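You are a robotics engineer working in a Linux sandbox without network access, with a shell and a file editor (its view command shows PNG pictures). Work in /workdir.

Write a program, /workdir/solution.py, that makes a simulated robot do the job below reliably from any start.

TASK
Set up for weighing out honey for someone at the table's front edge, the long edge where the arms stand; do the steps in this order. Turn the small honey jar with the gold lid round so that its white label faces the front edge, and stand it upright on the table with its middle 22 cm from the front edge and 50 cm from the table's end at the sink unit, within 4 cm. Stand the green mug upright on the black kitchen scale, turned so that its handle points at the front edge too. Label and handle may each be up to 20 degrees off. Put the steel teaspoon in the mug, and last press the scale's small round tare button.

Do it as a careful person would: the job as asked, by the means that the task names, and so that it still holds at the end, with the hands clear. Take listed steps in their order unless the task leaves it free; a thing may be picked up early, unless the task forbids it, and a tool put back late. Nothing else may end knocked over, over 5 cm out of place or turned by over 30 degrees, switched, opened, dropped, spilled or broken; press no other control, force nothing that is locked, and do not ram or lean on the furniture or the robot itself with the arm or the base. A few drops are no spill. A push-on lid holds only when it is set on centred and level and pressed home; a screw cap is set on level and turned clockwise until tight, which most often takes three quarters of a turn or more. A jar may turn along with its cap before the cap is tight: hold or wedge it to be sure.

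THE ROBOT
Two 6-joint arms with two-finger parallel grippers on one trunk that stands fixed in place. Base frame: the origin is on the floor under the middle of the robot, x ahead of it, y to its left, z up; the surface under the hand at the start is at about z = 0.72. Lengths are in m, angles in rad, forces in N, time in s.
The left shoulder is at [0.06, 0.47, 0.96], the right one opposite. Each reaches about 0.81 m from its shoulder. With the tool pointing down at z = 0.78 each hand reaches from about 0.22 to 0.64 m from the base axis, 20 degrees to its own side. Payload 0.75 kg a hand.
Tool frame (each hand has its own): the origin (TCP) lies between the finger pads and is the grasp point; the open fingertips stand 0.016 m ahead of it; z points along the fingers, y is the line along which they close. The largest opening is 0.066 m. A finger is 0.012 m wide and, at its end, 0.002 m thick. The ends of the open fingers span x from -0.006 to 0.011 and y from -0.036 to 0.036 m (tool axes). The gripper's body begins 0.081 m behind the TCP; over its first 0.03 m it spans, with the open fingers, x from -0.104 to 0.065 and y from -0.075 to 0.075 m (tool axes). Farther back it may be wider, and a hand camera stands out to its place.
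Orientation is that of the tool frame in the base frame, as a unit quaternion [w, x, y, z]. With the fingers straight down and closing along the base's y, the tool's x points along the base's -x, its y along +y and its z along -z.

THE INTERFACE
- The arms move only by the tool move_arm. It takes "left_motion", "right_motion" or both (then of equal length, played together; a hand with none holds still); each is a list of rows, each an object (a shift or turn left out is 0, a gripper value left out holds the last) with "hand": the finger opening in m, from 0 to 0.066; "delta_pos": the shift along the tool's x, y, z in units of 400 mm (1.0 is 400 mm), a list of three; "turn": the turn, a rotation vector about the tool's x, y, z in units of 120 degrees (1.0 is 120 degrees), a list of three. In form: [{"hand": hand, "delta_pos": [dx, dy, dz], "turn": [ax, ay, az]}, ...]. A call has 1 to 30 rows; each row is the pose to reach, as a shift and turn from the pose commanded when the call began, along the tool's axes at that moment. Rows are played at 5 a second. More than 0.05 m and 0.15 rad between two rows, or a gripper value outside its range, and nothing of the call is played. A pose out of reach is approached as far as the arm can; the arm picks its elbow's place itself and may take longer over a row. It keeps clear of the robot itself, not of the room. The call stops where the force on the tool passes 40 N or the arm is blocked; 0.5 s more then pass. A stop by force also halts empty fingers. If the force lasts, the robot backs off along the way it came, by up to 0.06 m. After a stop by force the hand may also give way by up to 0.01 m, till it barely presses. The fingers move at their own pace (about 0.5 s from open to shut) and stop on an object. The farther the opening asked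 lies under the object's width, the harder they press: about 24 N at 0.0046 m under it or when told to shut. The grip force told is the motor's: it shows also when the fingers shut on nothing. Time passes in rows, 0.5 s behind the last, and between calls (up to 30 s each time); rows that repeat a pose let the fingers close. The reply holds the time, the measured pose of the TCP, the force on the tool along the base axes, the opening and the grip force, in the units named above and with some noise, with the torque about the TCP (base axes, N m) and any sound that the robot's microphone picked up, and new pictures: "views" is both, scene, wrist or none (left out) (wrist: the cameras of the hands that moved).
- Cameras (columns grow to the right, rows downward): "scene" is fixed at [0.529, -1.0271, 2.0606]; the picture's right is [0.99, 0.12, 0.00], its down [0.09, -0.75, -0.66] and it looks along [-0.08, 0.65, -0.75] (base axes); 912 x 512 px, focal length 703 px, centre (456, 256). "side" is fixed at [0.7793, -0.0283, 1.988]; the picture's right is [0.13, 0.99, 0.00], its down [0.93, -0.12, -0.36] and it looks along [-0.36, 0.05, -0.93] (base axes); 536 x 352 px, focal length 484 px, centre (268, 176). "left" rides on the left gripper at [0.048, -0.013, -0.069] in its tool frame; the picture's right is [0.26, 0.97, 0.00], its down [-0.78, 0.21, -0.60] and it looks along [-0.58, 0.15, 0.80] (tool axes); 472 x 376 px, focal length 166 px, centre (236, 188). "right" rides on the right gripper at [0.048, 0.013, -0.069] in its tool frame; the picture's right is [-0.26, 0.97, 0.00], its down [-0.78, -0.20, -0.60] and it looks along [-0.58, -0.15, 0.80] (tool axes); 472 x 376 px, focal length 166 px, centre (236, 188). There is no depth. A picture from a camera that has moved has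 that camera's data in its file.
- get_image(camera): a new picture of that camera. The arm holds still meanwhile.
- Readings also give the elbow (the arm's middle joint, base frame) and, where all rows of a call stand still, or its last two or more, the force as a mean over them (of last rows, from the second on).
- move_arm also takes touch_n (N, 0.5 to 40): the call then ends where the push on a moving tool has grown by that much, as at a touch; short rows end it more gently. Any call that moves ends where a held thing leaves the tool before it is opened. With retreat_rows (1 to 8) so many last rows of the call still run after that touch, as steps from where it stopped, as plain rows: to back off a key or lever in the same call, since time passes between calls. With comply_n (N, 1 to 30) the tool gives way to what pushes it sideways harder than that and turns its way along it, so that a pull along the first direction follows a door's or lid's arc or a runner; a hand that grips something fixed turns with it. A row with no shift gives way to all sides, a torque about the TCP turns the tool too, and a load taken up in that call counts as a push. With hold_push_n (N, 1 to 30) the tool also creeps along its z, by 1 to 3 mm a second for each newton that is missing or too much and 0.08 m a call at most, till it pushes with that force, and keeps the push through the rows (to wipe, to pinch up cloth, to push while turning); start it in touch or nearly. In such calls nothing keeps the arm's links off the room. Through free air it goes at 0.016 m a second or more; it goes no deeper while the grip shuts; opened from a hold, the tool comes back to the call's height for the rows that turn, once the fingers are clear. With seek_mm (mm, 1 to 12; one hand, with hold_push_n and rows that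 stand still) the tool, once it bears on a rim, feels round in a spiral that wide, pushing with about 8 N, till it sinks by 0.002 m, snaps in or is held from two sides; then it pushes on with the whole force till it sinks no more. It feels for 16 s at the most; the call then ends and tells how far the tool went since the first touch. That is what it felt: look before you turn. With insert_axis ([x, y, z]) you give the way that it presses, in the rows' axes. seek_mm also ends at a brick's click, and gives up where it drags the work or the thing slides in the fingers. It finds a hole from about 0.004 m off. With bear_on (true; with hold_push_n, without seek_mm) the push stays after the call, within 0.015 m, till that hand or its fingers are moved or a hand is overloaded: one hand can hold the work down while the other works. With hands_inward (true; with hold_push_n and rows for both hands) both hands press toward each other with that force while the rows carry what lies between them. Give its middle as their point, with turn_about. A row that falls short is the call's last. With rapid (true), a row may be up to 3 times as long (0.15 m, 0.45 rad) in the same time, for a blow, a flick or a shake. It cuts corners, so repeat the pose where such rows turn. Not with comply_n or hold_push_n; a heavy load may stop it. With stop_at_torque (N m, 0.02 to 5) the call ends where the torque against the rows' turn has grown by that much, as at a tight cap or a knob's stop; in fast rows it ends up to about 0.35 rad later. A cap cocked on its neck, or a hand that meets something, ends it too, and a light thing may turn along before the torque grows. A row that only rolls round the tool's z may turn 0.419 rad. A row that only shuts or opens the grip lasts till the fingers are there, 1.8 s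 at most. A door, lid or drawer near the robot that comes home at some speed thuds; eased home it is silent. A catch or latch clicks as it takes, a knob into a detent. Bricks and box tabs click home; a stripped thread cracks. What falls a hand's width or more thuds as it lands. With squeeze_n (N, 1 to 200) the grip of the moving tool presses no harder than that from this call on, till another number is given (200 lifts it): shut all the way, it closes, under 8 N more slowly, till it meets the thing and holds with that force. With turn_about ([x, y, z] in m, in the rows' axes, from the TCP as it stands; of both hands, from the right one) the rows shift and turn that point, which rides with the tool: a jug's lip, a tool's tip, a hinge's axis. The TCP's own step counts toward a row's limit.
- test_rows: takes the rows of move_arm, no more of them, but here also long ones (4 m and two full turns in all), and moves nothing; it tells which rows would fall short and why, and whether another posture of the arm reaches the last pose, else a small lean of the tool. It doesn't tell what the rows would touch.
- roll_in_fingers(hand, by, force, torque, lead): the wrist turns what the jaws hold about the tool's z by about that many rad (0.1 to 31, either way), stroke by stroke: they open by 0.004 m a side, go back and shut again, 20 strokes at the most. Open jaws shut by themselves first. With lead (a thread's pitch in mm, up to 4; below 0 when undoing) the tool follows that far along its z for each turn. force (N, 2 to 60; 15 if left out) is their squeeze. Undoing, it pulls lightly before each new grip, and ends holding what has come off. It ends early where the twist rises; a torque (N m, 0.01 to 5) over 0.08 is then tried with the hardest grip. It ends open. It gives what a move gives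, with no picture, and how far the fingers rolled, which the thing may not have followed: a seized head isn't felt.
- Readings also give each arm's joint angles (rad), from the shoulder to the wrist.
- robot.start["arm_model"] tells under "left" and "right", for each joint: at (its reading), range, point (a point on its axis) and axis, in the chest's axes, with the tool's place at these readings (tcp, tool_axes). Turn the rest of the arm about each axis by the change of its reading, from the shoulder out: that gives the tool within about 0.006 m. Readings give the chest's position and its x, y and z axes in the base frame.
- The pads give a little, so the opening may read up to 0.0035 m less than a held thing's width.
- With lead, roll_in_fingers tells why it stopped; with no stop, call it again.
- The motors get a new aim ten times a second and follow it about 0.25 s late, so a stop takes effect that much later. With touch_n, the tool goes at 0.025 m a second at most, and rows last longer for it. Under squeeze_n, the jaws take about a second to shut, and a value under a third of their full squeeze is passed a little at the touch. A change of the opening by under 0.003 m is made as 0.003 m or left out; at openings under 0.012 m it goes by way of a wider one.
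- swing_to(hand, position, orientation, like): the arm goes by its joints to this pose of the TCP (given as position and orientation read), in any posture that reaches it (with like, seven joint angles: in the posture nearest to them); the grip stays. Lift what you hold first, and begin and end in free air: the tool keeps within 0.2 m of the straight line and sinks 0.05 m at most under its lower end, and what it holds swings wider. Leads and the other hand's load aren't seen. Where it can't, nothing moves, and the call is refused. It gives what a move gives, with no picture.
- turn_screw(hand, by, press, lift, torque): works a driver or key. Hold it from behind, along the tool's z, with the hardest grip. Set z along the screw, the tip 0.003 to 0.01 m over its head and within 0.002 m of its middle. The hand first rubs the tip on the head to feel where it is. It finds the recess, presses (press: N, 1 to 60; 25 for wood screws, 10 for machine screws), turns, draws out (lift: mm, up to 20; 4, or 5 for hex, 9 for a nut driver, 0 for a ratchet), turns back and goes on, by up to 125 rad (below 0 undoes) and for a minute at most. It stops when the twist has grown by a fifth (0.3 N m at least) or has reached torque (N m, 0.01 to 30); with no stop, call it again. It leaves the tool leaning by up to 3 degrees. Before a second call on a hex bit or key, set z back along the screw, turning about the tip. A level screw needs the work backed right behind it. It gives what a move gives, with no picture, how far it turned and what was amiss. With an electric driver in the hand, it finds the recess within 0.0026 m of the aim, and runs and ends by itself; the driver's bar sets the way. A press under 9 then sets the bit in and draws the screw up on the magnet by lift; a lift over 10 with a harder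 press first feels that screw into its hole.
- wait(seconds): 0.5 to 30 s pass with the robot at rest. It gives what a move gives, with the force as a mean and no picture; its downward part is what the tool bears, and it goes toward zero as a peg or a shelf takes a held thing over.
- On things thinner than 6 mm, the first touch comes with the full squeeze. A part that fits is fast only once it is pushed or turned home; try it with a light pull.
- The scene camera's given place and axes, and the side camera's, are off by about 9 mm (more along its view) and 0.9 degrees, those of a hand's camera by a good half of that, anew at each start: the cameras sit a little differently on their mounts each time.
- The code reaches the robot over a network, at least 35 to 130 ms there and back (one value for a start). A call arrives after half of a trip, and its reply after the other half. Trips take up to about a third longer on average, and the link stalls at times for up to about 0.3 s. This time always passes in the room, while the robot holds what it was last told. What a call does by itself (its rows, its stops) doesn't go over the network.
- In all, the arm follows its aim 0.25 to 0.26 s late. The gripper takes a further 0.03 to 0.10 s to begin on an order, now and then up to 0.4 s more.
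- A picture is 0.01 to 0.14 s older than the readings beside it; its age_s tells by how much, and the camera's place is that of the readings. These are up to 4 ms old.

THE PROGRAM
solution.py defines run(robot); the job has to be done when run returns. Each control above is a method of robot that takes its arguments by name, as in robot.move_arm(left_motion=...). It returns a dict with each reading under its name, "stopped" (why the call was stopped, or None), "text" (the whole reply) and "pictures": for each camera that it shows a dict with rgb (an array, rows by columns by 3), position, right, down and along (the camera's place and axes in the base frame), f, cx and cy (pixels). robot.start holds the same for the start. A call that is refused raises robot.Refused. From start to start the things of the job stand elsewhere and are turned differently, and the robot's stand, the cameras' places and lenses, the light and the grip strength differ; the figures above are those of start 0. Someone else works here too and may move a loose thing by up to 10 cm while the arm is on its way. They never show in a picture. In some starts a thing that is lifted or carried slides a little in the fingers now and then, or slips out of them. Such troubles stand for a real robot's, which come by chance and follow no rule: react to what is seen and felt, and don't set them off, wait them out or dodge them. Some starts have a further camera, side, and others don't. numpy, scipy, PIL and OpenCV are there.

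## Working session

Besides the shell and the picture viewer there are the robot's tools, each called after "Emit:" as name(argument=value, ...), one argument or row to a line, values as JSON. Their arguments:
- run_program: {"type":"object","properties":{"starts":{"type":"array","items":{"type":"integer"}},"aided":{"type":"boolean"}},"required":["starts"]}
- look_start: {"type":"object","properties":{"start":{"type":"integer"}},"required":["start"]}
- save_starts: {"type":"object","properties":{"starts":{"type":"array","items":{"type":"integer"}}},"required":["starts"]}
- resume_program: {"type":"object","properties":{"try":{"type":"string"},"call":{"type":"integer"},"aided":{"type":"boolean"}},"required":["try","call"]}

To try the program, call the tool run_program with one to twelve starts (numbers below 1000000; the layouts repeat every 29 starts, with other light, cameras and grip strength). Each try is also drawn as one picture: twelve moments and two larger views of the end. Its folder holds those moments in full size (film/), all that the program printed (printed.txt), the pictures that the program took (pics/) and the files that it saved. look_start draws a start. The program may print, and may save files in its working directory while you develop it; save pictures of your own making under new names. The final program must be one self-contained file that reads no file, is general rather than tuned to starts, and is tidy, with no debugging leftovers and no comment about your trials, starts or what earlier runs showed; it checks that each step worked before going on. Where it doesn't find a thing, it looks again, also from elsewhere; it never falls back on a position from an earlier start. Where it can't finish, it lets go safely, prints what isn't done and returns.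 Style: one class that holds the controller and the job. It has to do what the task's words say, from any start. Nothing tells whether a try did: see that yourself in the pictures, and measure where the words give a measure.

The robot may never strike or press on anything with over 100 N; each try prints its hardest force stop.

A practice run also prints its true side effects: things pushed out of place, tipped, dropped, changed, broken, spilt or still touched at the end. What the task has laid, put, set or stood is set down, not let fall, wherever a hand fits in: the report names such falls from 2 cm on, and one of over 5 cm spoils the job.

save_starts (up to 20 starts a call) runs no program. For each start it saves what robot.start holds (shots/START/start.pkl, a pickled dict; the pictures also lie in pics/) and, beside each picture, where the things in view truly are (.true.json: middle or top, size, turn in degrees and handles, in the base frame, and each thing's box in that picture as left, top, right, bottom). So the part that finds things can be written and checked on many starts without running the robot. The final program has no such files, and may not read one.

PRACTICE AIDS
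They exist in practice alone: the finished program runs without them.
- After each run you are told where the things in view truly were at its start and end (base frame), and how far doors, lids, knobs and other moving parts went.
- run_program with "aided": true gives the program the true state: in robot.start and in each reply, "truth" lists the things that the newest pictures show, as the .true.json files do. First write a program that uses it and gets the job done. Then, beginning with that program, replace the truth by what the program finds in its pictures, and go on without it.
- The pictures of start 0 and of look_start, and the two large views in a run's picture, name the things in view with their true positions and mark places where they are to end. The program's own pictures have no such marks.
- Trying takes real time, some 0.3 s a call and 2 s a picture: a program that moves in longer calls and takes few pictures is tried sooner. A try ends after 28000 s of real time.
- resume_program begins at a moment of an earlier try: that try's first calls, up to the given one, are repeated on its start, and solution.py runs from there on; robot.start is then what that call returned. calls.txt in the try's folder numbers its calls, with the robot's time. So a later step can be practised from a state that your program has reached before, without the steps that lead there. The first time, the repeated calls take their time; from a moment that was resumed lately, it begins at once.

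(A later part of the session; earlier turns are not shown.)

```bash
cd /workdir && cat build.sh && wc -l src/*.py && cat src/a_head.py src/b_geometry.py
```

```text
#!/bin/bash
cd /workdir; cat src/*.py > prog.py; cat prog.py "$@" > solution.py; python3 -m py_compile solution.py
   72 src/a_head.py
  138 src/b_geometry.py
  203 src/c_views.py
  230 src/d_find.py
  143 src/e_plan.py
  647 src/f_control.py
 1433 total
"""Set up for weighing out honey: jar, mug on the scale, spoon in the mug, tare.

Lengths are in m and angles in rad, in the base frame. The arms' readings are degrees off, so
the program first calibrates both arms and all cameras on the grain of the table. Each thing
is then moved in a loop of look, plan, grip, set down and look again.
"""
from contextlib import suppress
from itertools import combinations, cycle, product
from types import SimpleNamespace as Record

import cv2
import numpy as np
from scipy.ndimage import map_coordinates
from scipy.optimize import least_squares
from scipy.spatial.transform import Rotation

TABLE = 0.72
HANDS = ("left", "right")
X, Y, UP = LIGHT, BLUE, GREEN = np.eye(3)
DEG = np.pi / 180

# The things, each in its own axes: z up from its foot, x toward the label, the handle or the spoon's tip.
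JAR_RADIUS, JAR_HEIGHT, LABEL_HALF = 0.035, 0.099, 98 * DEG
MUG_RADIUS, MUG_HEIGHT, MUG_FLOOR = 0.039, 0.095, 0.01
MUG_HANDLE = np.array([[48, 0, 81], [56, 0, 80], [64, 0, 74], [69, 0, 64], [69, 0, 52], [64, 0, 40], [56, 0, 30]]) / 1000
SPOON_HANDLE = np.array([[x, 0, z] for x, z in zip(np.linspace(-0.113, -0.033, 9),
                                                   np.array([2, 2, 2.5, 4, 6, 8, 10, 12, 13]) / 1000)])
KETTLE_HANDLE = np.array([[105, 0, 195], [118, 0, 188], [130, 0, 175], [142, 0, 140], [140, 0, 100]]) / 1000
KETTLE_SWITCH = np.array([0.106, 0, 0.219])
SPOON_TIP, SPOON_GRIP, SPOON_NECK, SPOON_BALANCE = np.array([0.022, 0, 0.009]), -0.086, -0.042, -0.048
SPOON_UNDERSIDE = np.vstack([SPOON_HANDLE - 0.002 * UP, [[-0.02, 0, 0.007], [-0.01, 0, 0.002], [0, 0, 0], [0.01, 0, 0.002], SPOON_TIP]])
SCALE_HALF, SCALE_TOP = np.array([0.11, 0.085, 0]), 0.018
PAN, BUTTON = np.array([0.018, 0, SCALE_TOP]), np.array([-0.086, -0.055, 0.021])
DISPLAY, DISPLAY_HALF = np.array([-0.0865, 0, 0.0185]), np.array([0.0124, 0.0306, 0])

# The gripper in tool axes. For a finger, y counts outward from its pad.
OPEN = 0.066
TIP = np.array([0.004, 0.0, 0.0165])
FINGER_EDGE = np.array([[0.0142, 0.0162, -0.0135], [0.009, 0.0002, 0.0165],
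                        [-0.0014, 0.0002, 0.0165], [-0.0156, 0.0041, -0.0235]])
FINGER_HULL = np.vstack([FINGER_EDGE, [[0.018, 0.034, -0.035], [0.02, 0.04, -0.06], [0.02, 0.005, -0.06],
                                       [-0.031, 0.006, -0.066], [-0.045, 0.008, -0.1], [-0.045, 0.045, -0.1]]])
# Slices of a finger (z, least and greatest x and y), and balls (x, y, z, radius) that cover the gripper's body.
FINGER_SLICES = [(0.0165, -0.002, 0.009, 0, 0.002), (0.001, -0.007, 0.012, 0.002, 0.01), (-0.014, -0.012, 0.014, 0.003, 0.017),
                 (-0.035, -0.02, 0.018, 0.005, 0.034), (-0.06, -0.03, 0.02, 0.005, 0.04)]
BODY = np.array([(x, y, -0.093, 0.016) for x in (-0.018, 0.018) for y in (-0.06, -0.02, 0.02, 0.06)]
                + [(x, y, z, 0.012) for x in (-0.094, -0.06) for y in (-0.012, 0.012) for z in (-0.087, -0.11)]
                + [(0.053, y, z, 0.014) for y in (-0.02, 0.02) for z in (-0.072, -0.1)]
                + [(0, 0, z, 0.04) for z in (-0.135, -0.17, -0.21)])

# How far each joint trails its command, going backward and forward: close in, per m of reach, and per kg m of load.
LAG = np.array([[-4, -5, -12, -4, -7, -5], [4, 2, 6, 4, 1, 5]]) / 1000
LAG_BY_REACH = np.array([[0, -80, 0, 0, 0, 0], [0, -18, 0, 0, 0, 0]]) / 1000
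LAG_BY_LOAD = np.array([[0, -103, -80, 0, 0, 0], [0, -39, -25, 0, 0, 0]]) / 1000
MOST_EFFORT = 1.34  # kg m that the shoulder can raise, with the arm's own weight

# Where the left hand looks from at first (x, y, z, yaw, tilt); the right one mirrors it.
SURVEY = [(0.3, 0.33, 1.09, 0.6, 0.0), (0.33, 0.33, 1.04, -0.1, 0.0), (0.46, 0.30, 1.02, -1.3, 0.1), (0.44, 0.17, 1.0, -2.3, -0.1),
          (0.50, 0.11, 0.99, -1.0, 0.35), (0.32, 0.05, 1.0, -0.4, 0.0), (0.43, 0.16, 0.98, 0.8, -0.15), (0.43, 0.22, 0.98, 0.1, -0.3)]

# For each thing: its mass, the opening to reach for it, the least and greatest width in the grip, and how far the hand stands back.
HANDLING = {"jar": Record(mass=0.5, opening=OPEN, widths=(0.05, 0.064), back=0.045),
            "mug": Record(mass=0.3, opening=0.04, widths=(0.002, 0.012), back=0.06),
            "spoon": Record(mass=0.02, opening=0.024, widths=(0.002, 0.014), back=0.08)}
LIFT = 0.02
INSERT = 0.11
STEPS = {"jar": "turn the jar and stand it in its place", "mug": "stand the mug on the scale",
         "spoon": "put the spoon in the mug", "tare": "press the tare button"}
FIXED, LOOSE = ("table", "kettle", "kettle base"), ("scale", "jar", "mug", "spoon")
JAR_GOAL = np.array([0.22, 0.5, 0])
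CONVINCING = {"table": 0.25, "scale": 0.45, "panel": 0.4, "kettle": 0.25, "kettle base": 0.2, "jar": 0.25, "mug": 0.17,
              "spoon": 0.4, "spoon in mug": 0.44}


# ---------------------------------------------------------------- geometry and kinematics

def wrap(angle):
    return (angle + np.pi) % (2 * np.pi) - np.pi


def heading(angle):
    """Level unit vectors in the given directions."""
    return np.stack([np.cos(angle), np.sin(angle), np.zeros(np.shape(angle))], -1)


def bearing(vector):
    return np.arctan2(vector[..., 1], vector[..., 0])


def length(vector):
    return np.linalg.norm(vector, axis=-1)


def about(axis, angle):
    """Rotation matrices about the x (0), y (1) or z (2) axis."""
    i, j = (axis + 1) % 3, (axis + 2) % 3
    turn = np.zeros(np.shape(angle) + (3, 3))
    turn[..., axis, axis] = 1
    turn[..., i, i] = turn[..., j, j] = np.cos(angle)
    turn[..., j, i] = np.sin(angle)
    turn[..., i, j] = -np.sin(angle)
    return turn


def pose(axes=np.eye(3), origin=np.zeros(3)):
    result = np.zeros(np.broadcast_shapes(np.shape(axes)[:-2], np.shape(origin)[:-1]) + (4, 4))
    result[..., :3, :3], result[..., :3, 3], result[..., 3, 3] = axes, origin, 1
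    return result


def nudge(numbers):
    """The pose made of a rotation vector and a shift."""
    return pose(Rotation.from_rotvec(numbers[:3]).as_matrix(), numbers[3:6])


def shifted(frame, by):
    return pose(frame[..., :3, :3], frame[..., :3, 3] + by)


def carry(frame, points):
    """Points given in a frame (or in each of many), in the base frame."""
    return np.asarray(points) @ np.swapaxes(frame[..., :3, :3], -1, -2) + frame[..., None, :3, 3]


def rotation_vector(frame):
    return Rotation.from_matrix(frame[..., :3, :3]).as_rotvec()


def tool_pose(tips, yaw, tilt):
    """Fingertips at `tips`, closing level; the hand camera looks toward yaw, and they lean that way by tilt."""
    axes = about(2, yaw) @ about(1, np.pi - tilt)
    return pose(axes, tips - axes @ TIP)


def make_arm(start, side):
    model = start["arm_model"][side]
    shoulder, elbow, wrist = np.array(model["point"])[[1, 3, 5]]
    upper, limits = elbow - shoulder, np.array(model["range"])[[0, 1, 3, 4, 5, 6]]
    limits[2, 0], limits[4, 0] = 0.5, 0.15  # clear of the stretched elbow and the straight wrist
    return Record(side=side, sign=1 if side == "left" else -1, shoulder=shoulder + start["chest position"],
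                  links=(length(upper), length(wrist - elbow), length(model["tcp"] - wrist)), limits=limits,
                  rise=np.arcsin(upper[2] / length(upper)) + model["at"][1],
                  error=np.zeros(15), fingers=np.zeros(3), trim=np.zeros((2, 6)), load=0.0, opening=OPEN, command=None, adrift=True)


def forward(arm, joints):
    """Tool poses at these joint angles, with the elbow's and the wrist's places."""
    q = np.moveaxis(joints, -1, 0)
    upper = about(2, q[0]) @ about(1, q[1] - arm.rise)
    fore = about(2, q[0]) @ about(1, q[1] + q[2] - np.pi / 2)
    axes = fore @ about(0, q[3]) @ about(1, q[4]) @ about(0, q[5]) @ about(1, np.pi / 2)
    elbow = arm.shoulder + arm.links[0] * upper[..., 0]
    wrist = elbow + arm.links[1] * fore[..., 0]
    return pose(axes, wrist + arm.links[2] * axes[..., 2]), elbow, wrist


def inverse(arm, tool):
    """Joint angles for tool poses. Out of reach the elbow comes out straight, beyond its limit."""
    upper, fore, hand = arm.links
    wrist = tool[..., :3, 3] - hand * tool[..., :3, 2] - arm.shoulder
    out, span, yaw = length(wrist[..., :2]), length(wrist), bearing(wrist)
    rise = np.arctan2(wrist[..., 2], out) + np.arccos(
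        np.clip((upper ** 2 + span ** 2 - fore ** 2) / (2 * upper * span), -1, 1))
    slope = np.arctan2(wrist[..., 2] - upper * np.sin(rise), out - upper * np.cos(rise))
    rest = about(1, slope) @ about(2, -yaw) @ tool[..., :3, :3] @ about(1, -np.pi / 2)
    return np.stack([yaw, arm.rise - rise, np.pi / 2 - slope - arm.rise + rise,
                     np.arctan2(rest[..., 1, 0], -rest[..., 2, 0]), np.arccos(np.clip(rest[..., 0, 0], -1, 1)),
                     np.arctan2(rest[..., 0, 1], rest[..., 0, 2])], -1)


def true_pose(arm, joints):
    """Where the tool truly is at these readings, after the calibration."""
    return shifted(forward(arm, joints + arm.error[:6])[0], arm.error[6:9]) @ pose(origin=arm.fingers)


def joints_for(arm, tool):
    """The readings at which the tool truly has these poses."""
    return inverse(arm, shifted(tool @ pose(origin=-arm.fingers), -arm.error[6:9])) - arm.error[:6]


def slack(arm, joints):
    """How far the nearest joint is from its limit."""
    return np.minimum(joints - arm.limits[:, 0], arm.limits[:, 1] - joints).min(-1)


def friction(arm, joints, lead):
    """The command's lead over the joints that moves them backward (-1) or forward (1), or leaves them at rest (0)."""
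    tool, elbow, wrist = forward(arm, joints)
    levers = np.zeros(6)
    levers[1:3] = length((tool[:3, 3] - [arm.shoulder, elbow])[:, :2])
    backward, onward = LAG + arm.trim + length((wrist - arm.shoulder)[:2]) * LAG_BY_REACH + arm.load * levers * LAG_BY_LOAD
    return (onward + backward) / 2 + lead * (onward - backward) / 2


def can_lift(arm, path, mass):
    """Whether the shoulder is strong enough wherever it has to rise, at the start of a path and along it."""
    tool, _, wrist = forward(arm, path)
    effort = 1.5 * length((wrist - arm.shoulder)[:, :2]) + (0.6 + mass) * length((tool[:, :3, 3] - arm.shoulder)[:, :2])
    return effort[np.diff(path[:, 1], prepend=np.inf) < 0].max() < MOST_EFFORT


def on_fingers(points, opening):
    """Points of one finger, on both fingers."""
    return [(points + [0, opening / 2, 0]) * [1, side, 1] for side in (-1, 1)]


def eased(count):
    """Shares of the way from 0 to 1 that start and end gently."""
    share = np.linspace(0, 1, count + 1)[1:]
    return share - 0.6 * np.sin(2 * np.pi * share) / (2 * np.pi)
```

```bash
cd /workdir && cat src/f_control.py
```

```text
class HoneySetup:
    """The controller of both arms and the job. A step that doesn't go as planned raises RuntimeError."""

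    def __init__(self, robot):
        self.robot, self.reading = robot, robot.start
        self.arms = {side: make_arm(robot.start, side) for side in HANDS}
        self.errors = {name: self.arms[name].error if name in HANDS else np.zeros(6)
                       for name in robot.start["pictures"]}
        self.wood = dict.fromkeys(self.errors, 128)
        self.places = {"robot": np.zeros(4)}
        self.unsure = set(LOOSE)
        self.moved, self.failed_grips, self.sightings = [], [], []
        self.survey_turns = cycle((0, 0.4, -0.4))
        self.making_room = self.tared = False

    def persist(self, tries, action, *arguments):
        """Do something, and after a trouble do it again."""
        for _ in range(tries - 1):
            try:
                return action(*arguments)
            except RuntimeError as trouble:
                print(f"Trying again: {trouble}")
        return action(*arguments)

    # ------------------------------------------------------------ moving an arm

    def read_pose(self, arm):
        w, x, y, z = self.reading[arm.side + "_orientation"]
        return pose(Rotation.from_quat([x, y, z, w]).as_matrix(), self.reading[arm.side + "_position"])

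    def joints(self, arm):
        return inverse(arm, self.read_pose(arm))

    def tool(self, arm):
        return true_pose(arm, self.joints(arm))

    def width(self, arm):
        return self.reading[arm.side + "_grip_width"]

    def at_rest(self, arm):
        """The command in the middle of the friction, under which the arm neither creeps nor presses."""
        return self.joints(arm) + friction(arm, self.joints(arm), 0)

    def anchor(self, arm):
        """Rows are steps from the last command, so that has to be known: set it outright, in free air."""
        command = self.at_rest(arm)
        target = forward(arm, command)[0]
        x, y, z, w = Rotation.from_matrix(target[:3, :3]).as_quat()
        arm.command, arm.adrift = self.joints(arm), False
        try:
            self.reading = self.robot.swing_to(hand=arm.side, position=target[:3, 3].tolist(), orientation=[w, x, y, z],
                                               like=self.reading[arm.side + "_joint angles"])
        except self.robot.Refused:
            return
        arm.command = self.joints(arm) if self.reading["stopped"] else command

    def send(self, arm, commands):
        """Play joint commands as rows, split where they lie too far apart."""
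        if arm.adrift:
            self.anchor(arm)
        steps = [arm.command]
        for command in commands:
            step = np.linalg.inv(forward(arm, steps[-1])[0]) @ forward(arm, command)[0]
            parts = int(max(length(step[:3, 3]) / 0.044, length(rotation_vector(step)) / 0.135)) + 1
            steps += list(np.linspace(steps[-1], command, parts + 1)[1:])
        for chunk in np.array_split(np.array(steps[1:]), (len(steps) - 2) // 22 + 1):
            moves = np.linalg.inv(forward(arm, arm.command)[0]) @ forward(arm, chunk)[0]
            rows = [{"hand": arm.opening, "delta_pos": (move[:3, 3] / 0.4).tolist(),
                     "turn": (rotation_vector(move) / (120 * DEG)).tolist()} for move in moves]
            try:
                self.reading = self.robot.move_arm(**{arm.side + "_motion": rows})
            except self.robot.Refused as refusal:
                raise RuntimeError(refusal) from None
            arm.command = chunk[-1]
            if self.reading["stopped"]:
                arm.adrift = True
                raise RuntimeError(self.reading["stopped"])

    def follow(self, arm, path, in_air=True):
        """Go along a path of joint readings, each joint's command leading by its friction, and learn that lead."""
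        lead, commands = np.zeros(6), []
        if in_air:
            path = in_stairs(arm, np.vstack([self.joints(arm), path]))
        for joints, step in zip(path, np.diff(np.vstack([self.joints(arm), path]), axis=0)):
            lead = np.clip(lead + step / 0.0015, -1, 1)
            commands.append(joints + friction(arm, joints, lead))
        self.send(arm, commands)
        short, most = np.clip(path[-1] - self.joints(arm), -0.012, 0.012), 0.015 + 0.04 * arm.load
        arm.trim = np.clip(arm.trim + 0.6 * short * [lead == -1, lead == 1], -most, most)

    def line(self, arm, target, step=0.012, tolerance=None):
        """Move the tool straight to a pose; with a tolerance, go on till it is that near."""
        path = joints_for(arm, straight(self.tool(arm), target, step))
        if not playable(arm, path, min(slack(arm, self.joints(arm)), 0) - 0.03):
            raise RuntimeError("out of reach")
        self.follow(arm, path)
        for _ in range(4 if tolerance else 0):
            if length(self.miss(arm, target)) > tolerance:
                self.follow(arm, path[-1:])

    def miss(self, arm, target):
        """Where the fingertips are, in the axes of the pose that they should have."""
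        return carry(np.linalg.inv(target) @ self.tool(arm), [TIP])[0] - TIP

    def lower(self, arm, depth, press):
        """Go down in small steps till the hand trails by `press` more than in free air, or one step past a click."""
        start = self.tool(arm)
        path = joints_for(arm, shifted(start, -np.arange(0, depth + press, 0.002)[:, None] * UP))
        lead = friction(arm, path[0], np.clip((path[-1] - path[0]) / 0.008, -1, 1))
        trails, clicks = [], []
        for count, joints in enumerate(path):
            self.send(arm, [joints + lead])
            trails.append(self.tool(arm)[2, 3] - start[2, 3] + 0.002 * count)
            clicks.append("click" in self.reading["text"])
            if trails[-1] - np.clip(min(trails[2:], default=0), 0, 0.003) > press or any(clicks[:-1]):
                break
        return any(clicks)

    def relax(self, arm):
        self.send(arm, [self.at_rest(arm)])

    def set_opening(self, arm, opening):
        """Move the fingers, with the arm bearing on nothing."""
        self.send(arm, [self.joints(arm) + friction(arm, self.joints(arm), -0.4 * np.array([0, 1, 1, 0, 0, 0]))] * 2)
        arm.opening = opening
        self.send(arm, [arm.command] * 5)

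    def travel(self, arm, goal, load=None):
        """Go to these joint readings on the lowest way that stays well clear of everything."""
        for other in self.arms.values():
            if other is not arm and length(self.joints(other) - self.home(other)) > 0.2 and length(goal - self.home(arm)) > 0:
                self.travel(other, self.home(other))
        here = self.joints(arm)
        opening = max(arm.opening, self.width(arm))
        wanted = min(0.02 if load else 0.03, room(self.places, arm, np.array([here, goal]), opening, load=load).min() - 0.003)
        ways = [joint_path([here, bent(arm, here, -first), bent(arm, goal, -second), goal])
                for first, second in product(np.arange(0, 0.61, 0.05 if load else 0.15), repeat=2)]
        best, most = None, -np.inf
        for path in sorted(ways, key=lambda path: np.percentile(forward(arm, path)[0][:, 2, 3], [50, 100]) @ [1, 3]):
            least = room(self.places, arm, path, opening, load=load).min()
            if slack(arm, path).min() > min(0, slack(arm, here) - 0.01) and least > most:
                best, most = path, least
            if most >= wanted:
                break
        if most < min(wanted, 0.01):
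            raise RuntimeError("no free way")
        self.follow(arm, best)

    def home(self, arm):
        return joints_for(arm, tool_pose(np.array([0.26, 0.45 * arm.sign, 1.07]), -0.9 * arm.sign, 0.0))

    def park(self):
        for arm in self.arms.values():
            if length(self.joints(arm) - self.home(arm)) > 0.2:
                self.persist(3, self.travel, arm, self.home(arm))

    # ------------------------------------------------------------ looking

    def snap(self, name):
        """A new picture as a view."""
        arm = self.arms.get(name)
        if arm:
            self.relax(arm)
        picture = self.robot.get_image(camera=name)["pictures"][name]
        axes = Rotation.from_matrix(np.transpose([picture["right"], picture["down"], picture["along"]])).as_matrix()
        view = Record(name=name, arm=arm, rgb=np.uint8(picture["rgb"]), f=picture["f"],
                      centre=np.array([picture["cx"], picture["cy"]]) - 0.5, mount=pose(axes, picture["position"]))
        if arm:
            view.joints, view.opening = self.joints(arm), self.width(arm)
            view.mount = np.linalg.inv(self.read_pose(arm)) @ view.mount
        self.prepare(view)
        return view

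    def prepare(self, view):
        view.pose = camera_pose(view, self.errors[view.name])
        view.layers = colour_layers(view, self.wood[view.name])

    def survey(self):
        """Views of the whole table, from both hands and from the fixed cameras; the next survey takes other ones."""
        views, turn = [], next(self.survey_turns)
        for arm in self.arms.values():
            arm.opening = OPEN
            for x, y, z, yaw, tilt in SURVEY:
                joints = joints_for(arm, tool_pose(np.array([x, y * arm.sign, z]), (yaw + turn) * arm.sign, tilt))
                if slack(arm, joints) > 0:
                    self.persist(3, self.travel, arm, joints)
                    views.append(self.snap(arm.side))
        self.park()
        return views + [self.snap(name) for name in self.errors if name not in HANDS]

    def calibrate(self, views):
        """Find the errors of arms and cameras. True if both hands are well tied in."""
        by_camera = {name: [view for view in views if view.name == name] for name in self.errors}
        outlines = {}
        for side, arm in self.arms.items():
            outlines[side] = find_fingers(by_camera[side])
            arm.error[12:] = least_squares(
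                lambda shift: finger_misfit(by_camera[side][0], outlines[side], np.append(arm.error[:12], shift)),
                np.zeros(3), loss="soft_l1", x_scale=0.001).x
        for step, search, only_wood in ((0.004, 22, False), (0.004, 8, False), (0.0015, 12, True), (0.0015, 4, True)):
            self.wood = {name: wood_colour(own) for name, own in by_camera.items()}
            for view in views:
                self.prepare(view)
            matches = adjust_cameras(views, self.errors, outlines, step, search, only_wood)
        for side, arm in self.arms.items():
            arm.fingers = least_squares(lambda shift: finger_misfit(by_camera[side][0], outlines[side], arm.error, shift),
                                        np.zeros(3), loss="soft_l1", x_scale=0.001).x
        for view in views:
            self.prepare(view)
        return all(matches[side] > 300 and len(outlines[side][0]) > 40 for side in HANDS)

    def lie(self, name):
        """The pose of a thing at its place."""
        return resting(name, self.places[name][None], self.places["scale"])[0]

    def apart_from(self, view, name):
        """The view with a thing blanked out."""
        return without(view, carry(standing(self.places[name]), body_points(name))) if name in self.places else view

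    def search(self, name, views, near, span):
        scale = self.places.get("scale")
        if name == "spoon" and scale is not None:
            views = [self.apart_from(showing_steel(view, scale), "mug") for view in views]
        return locate(views, name, near[:2], np.broadcast_to(span, 2), scale)

    def spot(self, name, views, near=None, span=0.13):
        """A thing's place if the views show it well, near a place or anywhere; else None."""
        if near is None:
            near, span = ((0.25, -0.4), (0.1, 0.3)) if name == "table" else ((0.52, 0.05), (0.28, 0.62))
        found = self.search(name, views, near, span)
        return found if found.score > CONVINCING[name] else None

    def look_around(self, point, count, slant=0.0):
        """Yield close views of a point, each from another side, with the tool tilted by about slant."""
        yaw, tilt, distance = spread(np.arange(-180, 180, 15) * DEG, np.arange(-10, 41, 10) * DEG, [0.13, 0.18]).T
        tools = tool_pose(point, yaw, tilt) @ ahead(-distance[:, None])
        merits = -2 * np.abs(tilt - slant) - 3 * distance
        for _ in range(count):
            options = []
            for arm in self.arms.values():
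                joints = joints_for(arm, tools)
                free = (slack(arm, joints) > 0.08) & (room(self.places, arm, joints, OPEN) > 0.035)
                merit = np.where(free, merits - 0.12 * length(joints - self.joints(arm)), -np.inf)
                merit -= 0.5 * (length(self.joints(arm) - self.home(arm)) < 0.2)
                options.append((merit.max(), merit.argmax(), arm, joints))
            merit, best, arm, joints = max(options, key=lambda option: option[0])
            if merit == -np.inf:
                return
            arm.opening = OPEN
            self.persist(3, self.travel, arm, joints[best])
            yield self.snap(arm.side)
            merits = merits - np.maximum(np.cos(1.6 * np.minimum(np.abs(wrap(yaw - yaw[best])), 1)), 0)

    def find(self, name):
        """Measure a thing's place anew from nearby, after a survey if need be. Gives the close views that show it."""
        self.unsure.add(name)
        for surveyed in (False, True):
            if surveyed:
                self.note(self.survey(), [name])
            views, expected = [], self.places[name]
            for view in self.look_around(expected[:3] + 0.06 * UP * (name != "spoon"), 4, 28 * DEG * (name == "jar")):
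                views.append(view)
                found = self.spot(name, views, expected) if len(views) > 1 else None
                if found and found.seen > 0.5 and found.doubt < 12 * DEG:
                    self.places[name] = found.place
                    self.unsure.discard(name)
                    return views
        return []

    def note(self, views, names):
        """Note the places of those things that a survey shows."""
        for name in names:
            found = self.spot(name, views)
            if found:
                self.places[name] = found.place

    def find_all(self):
        """Calibrate and find everything, from more sides if need be."""
        views, calibrated = [], False
        for _ in range(3):
            newest = self.survey()
            views += newest
            calibrated = self.calibrate(views)
            self.note(newest, FIXED + LOOSE)
            if calibrated and all(name in self.places for name in FIXED + LOOSE):
                break
        missing = [name for name in ("table", *LOOSE) if name not in self.places]
        if missing or not calibrated:
            raise RuntimeError(f"the {missing[0]} is not to be seen" if missing else "the cameras don't agree")
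        self.places["sink unit"] = self.places["table"]
< truncated lines 293-348 >
...) - start[3]), HANDLING[name]
        lifts = (LIFT, 0.035, 0.0 if name == "jar" and start[2] == end[2, 3] else 0.05)
        for lift, bulge, turn in product(lifts, (0, 0.04, -0.04, 0.08, -0.08), (turn, turn - 2 * np.pi * np.sign(turn))):
            height = max(start[2], end[2, 3]) + lift
            frames = upright_way(np.array([*start[:2], height, start[3]]), np.array([*end[:2, 3], height, start[3] + turn]), bulge)
            path = joints_for(arm, frames @ grip)
            if (playable(arm, path) and (lift == 0 or can_lift(arm, path, handling.mass)) and room(
                    self.places, arm, path, handling.opening, load=Record(name=name, grip=grip)).min() > least_room):
                return Record(path=path, slides=lift == 0)
        return None

    def plan(self, name, aside):
        """The best next move of a thing: to its goal, or else to a free place from which the goal can be reached.

        A move aside ends at such a place in any case, and well clear of the other things.
        """
        tools, grip_costs = grips(name)
        goals, goal_costs = self.goals(name)
        if name == "jar":
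            goal_costs = goal_costs + np.where(self.free_around(name, goals) > 0.008, 0, np.inf)
        taking = {side: self.merits(arm, name, self.lie(name)[None])[0] - grip_costs for side, arm in self.arms.items()}
        for failed in self.failed_grips:
            if failed.name == name:
                change = np.linalg.inv(failed.grip) @ tools
                taking[failed.arm.side] -= 0.3 * np.exp(-(length(rotation_vector(change)) / 0.45) ** 2)
                for merit in taking.values():
                    merit -= 0.3 * np.exp(-(length(change[:, :3, 3]) / 0.025) ** 2)
        ending = {side: self.merits(arm, name, goals, INSERT if name == "spoon" else 0.04) - goal_costs[:, None]
                  for side, arm in self.arms.items()}
        move = None if aside else self.best_move(name, goals, {side: taking[side] + ending[side] for side in HANDS}, name == "spoon")
        if move and move.merit > 0.9:
            return move
        spots = carry(standing(self.places["table"]), spread(np.arange(0.1, 0.33, 0.055), np.arange(0.11, 0.8, 0.06), [0]))
        spots = np.vstack([spots, [*self.places[name][:2], TABLE], self.goal("jar")[:3]])
        stages = standing(np.array([np.append(spot, yaw) for spot in spots for yaw in np.arange(-180, 180, 30) * DEG]))
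        stages = stages[self.free_around(name, stages) > 0.03]
        there = {side: np.vstack([self.merits(arm, name, part) for part in np.array_split(stages, 20)])
                 for side, arm in self.arms.items()}
        onward = np.max([(there[side] - grip_costs + (0 if aside else ending[side].max(0))).max(1) for side in HANDS], 0)
        onward += 20 * aside * np.minimum(self.free_around(name, stages), 0.13)
        onward -= length(stages[:, :3, 3] - self.places[name][:3]) + length(stages[:, :3, 3] - goals[0, :3, 3])
        staged = self.best_move(name, stages, {side: (taking[side] + there[side] + onward[:, None]) / 2 - 0.3 for side in HANDS}, False)
        return max(filter(None, (move, staged)), key=lambda each: each.merit, default=None)

    def best_move(self, name, ends, merits, into_mug):
        merits = np.array([merits[side] for side in HANDS])
        tools = grips(name)[0]
        for index in np.argsort(-merits, axis=None)[:150]:
            side, end, grip = np.unravel_index(index, merits.shape)
            arm = self.arms[HANDS[side]]
            if merits.flat[index] > -np.inf and (
                    into_mug or self.carry_way(arm, name, tools[grip], self.places[name], ends[end])):
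                return Record(name=name, arm=arm, grip=tools[grip], end=ends[end], merit=merits.flat[index], into_mug=into_mug)
        return None

    # ------------------------------------------------------------ making a move

    def take(self, move):
        """Look at the thing from just before the grip, reach for it and shut the fingers on it."""
        name, arm, handling = move.name, move.arm, HANDLING[move.name]
        place = self.places[name]
        arm.opening = OPEN
        self.persist(3, self.travel, arm, joints_for(arm, self.lie(name) @ move.grip @ ahead(-handling.back)))
        self.glance(move)
        found = self.search(name, [self.snap(arm.side)], place, 0.03)
        off = found.place - place
        if found.score < CONVINCING[name] or length(off[:2]) > 0.012 or name != "jar" and abs(wrap(off[3])) > 15 * DEG + found.doubt:
            self.suspect(name, found.place)
        else:
            place += off * [1, 1, 0, name == "spoon"]
        target = self.lie(name) @ move.grip
        self.failed_grips.append(move)
        arm.opening = handling.opening
        self.line(arm, target @ ahead(-0.022), 0.008, 0.0015)
        if name == "spoon":
            self.line(arm, shifted(target, 0.008 * UP), 0.005, 0.002)
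            self.lower(arm, 0.02, 0.002)
        else:
            self.line(arm, target, 0.005, 0.002)
        if length(target[:2 if name == "spoon" else 3, :3] @ self.miss(arm, target)) > 0.006:
            raise RuntimeError(f"the fingers don't get to the {name}")
        self.persist(2, self.set_opening, arm, 0.0)
        self.check_grip(move)
        self.failed_grips.pop()
        arm.load = handling.mass

    def holds(self, move):
        least, most = HANDLING[move.name].widths
        return move.arm.opening == 0 and least <= self.width(move.arm) <= most

    def check_grip(self, move):
        if not self.holds(move):
            raise RuntimeError(f"the {move.name} is not in the grip")

    def set_down(self, move, end):
        """Carry the thing low and upright, and lower it till it stands."""
        name, arm = move.name, move.arm
        held = self.tool(arm) @ np.linalg.inv(move.grip)
        start = np.array([*held[:2, 3], self.places[name][2], bearing(held[:3, 0])])
        way = self.carry_way(arm, name, move.grip, start, end) or self.carry_way(arm, name, move.grip, start, end, 0.004)
        if not way:
            raise RuntimeError("no free way")
        if way.slides:
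            arm.load *= 0.2
            self.follow(arm, way.path, False)
        else:
            self.line(arm, true_pose(arm, way.path[0]), 0.007, 0.005)
            self.check_grip(move)
            self.follow(arm, way.path)
            self.check_grip(move)
            if end[2, 3] > TABLE:
                self.glance(move)
            self.line(arm, shifted(end, 0.014 * UP) @ move.grip, 0.006, 0.004)
        self.places[name] = np.append(end[:3, 3], bearing(end[:3, 0]))
        self.lower(arm, 0.02, 0.002 if name == "spoon" else 0.004)

    def insert(self, move):
        """Bring the spoon over the mug, bowl down, and lower it till its tip is on the floor."""
        arm = move.arm
        self.line(arm, shifted(self.tool(arm), 0.035 * UP), 0.007)
        self.check_grip(move)
        self.travel(arm, joints_for(arm, shifted(move.end, INSERT * UP) @ move.grip), move)
        self.check_grip(move)
        self.glance(move)
        self.line(arm, shifted(move.end, 0.03 * UP) @ move.grip, 0.008, 0.003)
        self.line(arm, move.end @ move.grip, 0.005, 0.003)
        self.places["spoon"] = self.places["mug"] * [1, 1, 1, 0]

    def give_back(self, move):
        """After a trouble, set down what is still in the grip: where it came from, or else right here."""
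        arm, place = move.arm, self.places[move.name]
        if not self.holds(move):
            place[:2] = (self.tool(arm) @ np.linalg.inv(move.grip))[:2, 3]
            return
        try:
            if move.into_mug:
                self.travel(arm, joints_for(arm, shifted(standing(place), 0.035 * UP) @ move.grip), move)
            self.set_down(move, self.lie(move.name))
        except RuntimeError:
            if self.holds(move):
                self.lower(arm, 0.2, 0.004)

    def let_go(self, move):
        arm, handling = move.arm, HANDLING[move.name]
        arm.load, arm.trim = 0.0, np.zeros((2, 6))
        if self.width(arm) > 0.001:
            self.persist(4, self.set_opening, arm, handling.opening)
        self.persist(3, self.line, arm, self.tool(arm) @ ahead(-handling.back), 0.007)

    def make(self, move):
        """Make a move, or as much of it as works, and end with the hand free."""
        try:
            self.take(move)
            if move.into_mug:
                self.insert(move)
            else:
                self.set_down(move, move.end)
        except RuntimeError:
            if move.arm.load:
                self.give_back(move)
            raise
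        finally:
            self.unsure.add(move.name)
            self.let_go(move)

    # ------------------------------------------------------------ the job

    def look_again(self):
        """Find anew what may have moved. Only the spoon may stay hidden for now."""
        for name in LOOSE:
            if name in self.unsure and not (name == "spoon" and self.spoon_is_in_mug()):
                if not self.find(name) and name != "spoon":
                    raise RuntimeError(f"the {name} is not to be seen")

    def spoon_is_in_mug(self):
        """Look into the mug if the spoon was last near it; from more sides before saying no."""
        if not self.near_spoon("mug"):
            return False
        self.places["spoon in mug"] = self.places["mug"]
        views, mug, scale = self.find("mug"), self.places["mug"], self.places["scale"]
        if shows_spoon_in(views, mug, scale) or shows_spoon_in(self.look_around(mug[:3] + 0.06 * UP, 3, 10 * DEG), mug, scale):
            self.unsure.discard("spoon")
            del self.places["spoon"]
            return True
        del self.places["spoon in mug"]
        return False

    def near_spoon(self, name):
        return length((self.places[name] - self.places["spoon"])[:2]) < 0.2

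    def is_done(self, step):
        if step == "tare":
            return self.tared
        if step in self.unsure:
            return False
        if step == "spoon":
            return "spoon in mug" in self.places
        off = self.places[step] - self.goal(step)
        return length(off[:3]) < 0.028 and abs(wrap(off[3])) < (19 if self.is_done("spoon") else 9) * DEG

    def undone(self):
        return [step for step in STEPS if not self.is_done(step)]

    def options(self, name):
        """Which things may be moved next for a step, and whether aside, in the order of choice.

        A spoon that is hidden, hemmed in or in the way is got into the open; mug and jar make room for that.
        """
        if "spoon" not in self.places:
            return [(name, False)]
        clearing = [("spoon", True)] + [(other, True) for other in ("mug", "jar")
                                        if self.is_done(other) and self.near_spoon(other) and self.moved.count(other) < 5]
        if name == "spoon":
            return [(name, False)] + clearing
        in_the_way = self.free_around("spoon", self.lie("spoon")[None])[0] < 0.02
        return (clearing if in_the_way or self.making_room else []) + [(name, False)]

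    def advance(self, name):
        """Make the next move for a step: the first good one, or else the best."""
        moves = []
        for other, aside in self.options(name):
            if other not in self.unsure and not any(move.merit > 0.4 for move in moves):
                moves += filter(None, [self.plan(other, aside)])
        if not moves:
            raise RuntimeError(f"the {name} is not to be seen" if name in self.unsure else f"no way to move the {name}")
        move = max(moves, key=lambda each: each.merit)
        self.tared = False
        self.make(move)
        self.moved.append(move.name)
        self.making_room = move.name not in (name, "spoon")

    def way_to_button(self):
        """The arm and the turn of its tool that press the tare button with the most room."""
        yaw, tilt = spread(np.arange(-180, 180, 15) * DEG, np.array([-20, -10, 0, 10, 20, 30]) * DEG).T
        tools = tool_pose(carry(standing(self.places["scale"]), [BUTTON])[0], yaw, tilt)
        options = []
        for arm in self.arms.values():
            joints = joints_for(arm, np.stack([tools, shifted(tools, 0.05 * UP)]))
            space = np.minimum(room(self.places, arm, joints[0], 0, ("scale", "table")), room(self.places, arm, joints[1], OPEN))
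            merit = np.minimum(slack(arm, joints).min(0) / 0.3, 1) + np.minimum(space / 0.03, 1) * 2 - np.abs(tilt)
            merit[(slack(arm, joints).min(0) < 0.03) | (space < 0.005)] = -np.inf
            options.append((merit.max(), arm, tools[merit.argmax()]))
        merit, arm, tool = max(options, key=lambda option: option[0])
        if merit == -np.inf:
            raise RuntimeError("no room at the tare button")
        return arm, tool

    def tare(self):
        """Press the button with shut fingers, harder each time, till the display shows zero."""
        arm, tool = self.way_to_button()
        for press in (0.006, 0.01, 0.014):
            arm.opening = OPEN
            self.travel(arm, joints_for(arm, shifted(tool, 0.05 * UP)))
            panel = self.spot("panel", [self.snap(arm.side)], self.places["scale"], 0.012)
            if not panel:
                self.unsure.add("scale")
                raise RuntimeError("the tare button is not where it was")
            target = shifted(tool, carry(standing(panel.place), [BUTTON])[0] - carry(tool, [TIP])[0])
            self.set_opening(arm, 0.0)
            self.line(arm, shifted(target, 0.025 * UP), 0.008, 0.0015)
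            self.line(arm, shifted(target, 0.01 * UP), 0.005, 0.0015)
            try:
                clicked = self.lower(arm, 0.016, press)
            finally:
                self.line(arm, shifted(target, 0.05 * UP), 0.008)
            self.set_opening(arm, OPEN)
            zero = shows_zero(self.apart_from(self.snap(arm.side), "mug"), panel.place)
            if zero or zero is None and clicked:
                self.tared = True
                return
        raise RuntimeError("the scale doesn't show zero")

    def go_on(self):
        """Look again, and work on the first step that is not done. True once a last look finds all in order."""
        self.look_again()
        step = next(iter(self.undone()), None)
        if step == "tare":
            self.tare()
        elif step:
            self.advance(step)
        else:
            self.park()
            self.glance()
        return not step

    def do(self):
        try:
            self.find_all()
            for _ in range(20):
                if self.persist(8, self.go_on):
                    return
            raise RuntimeError("too many moves")
        except RuntimeError as trouble:
            print(f"Giving up: {trouble}. Not done: {'; '.join(STEPS[step] for step in self.undone()) or 'the last look'}.")
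        with suppress(RuntimeError):
            self.park()


def run(robot):
    HoneySetup(robot).do()
```

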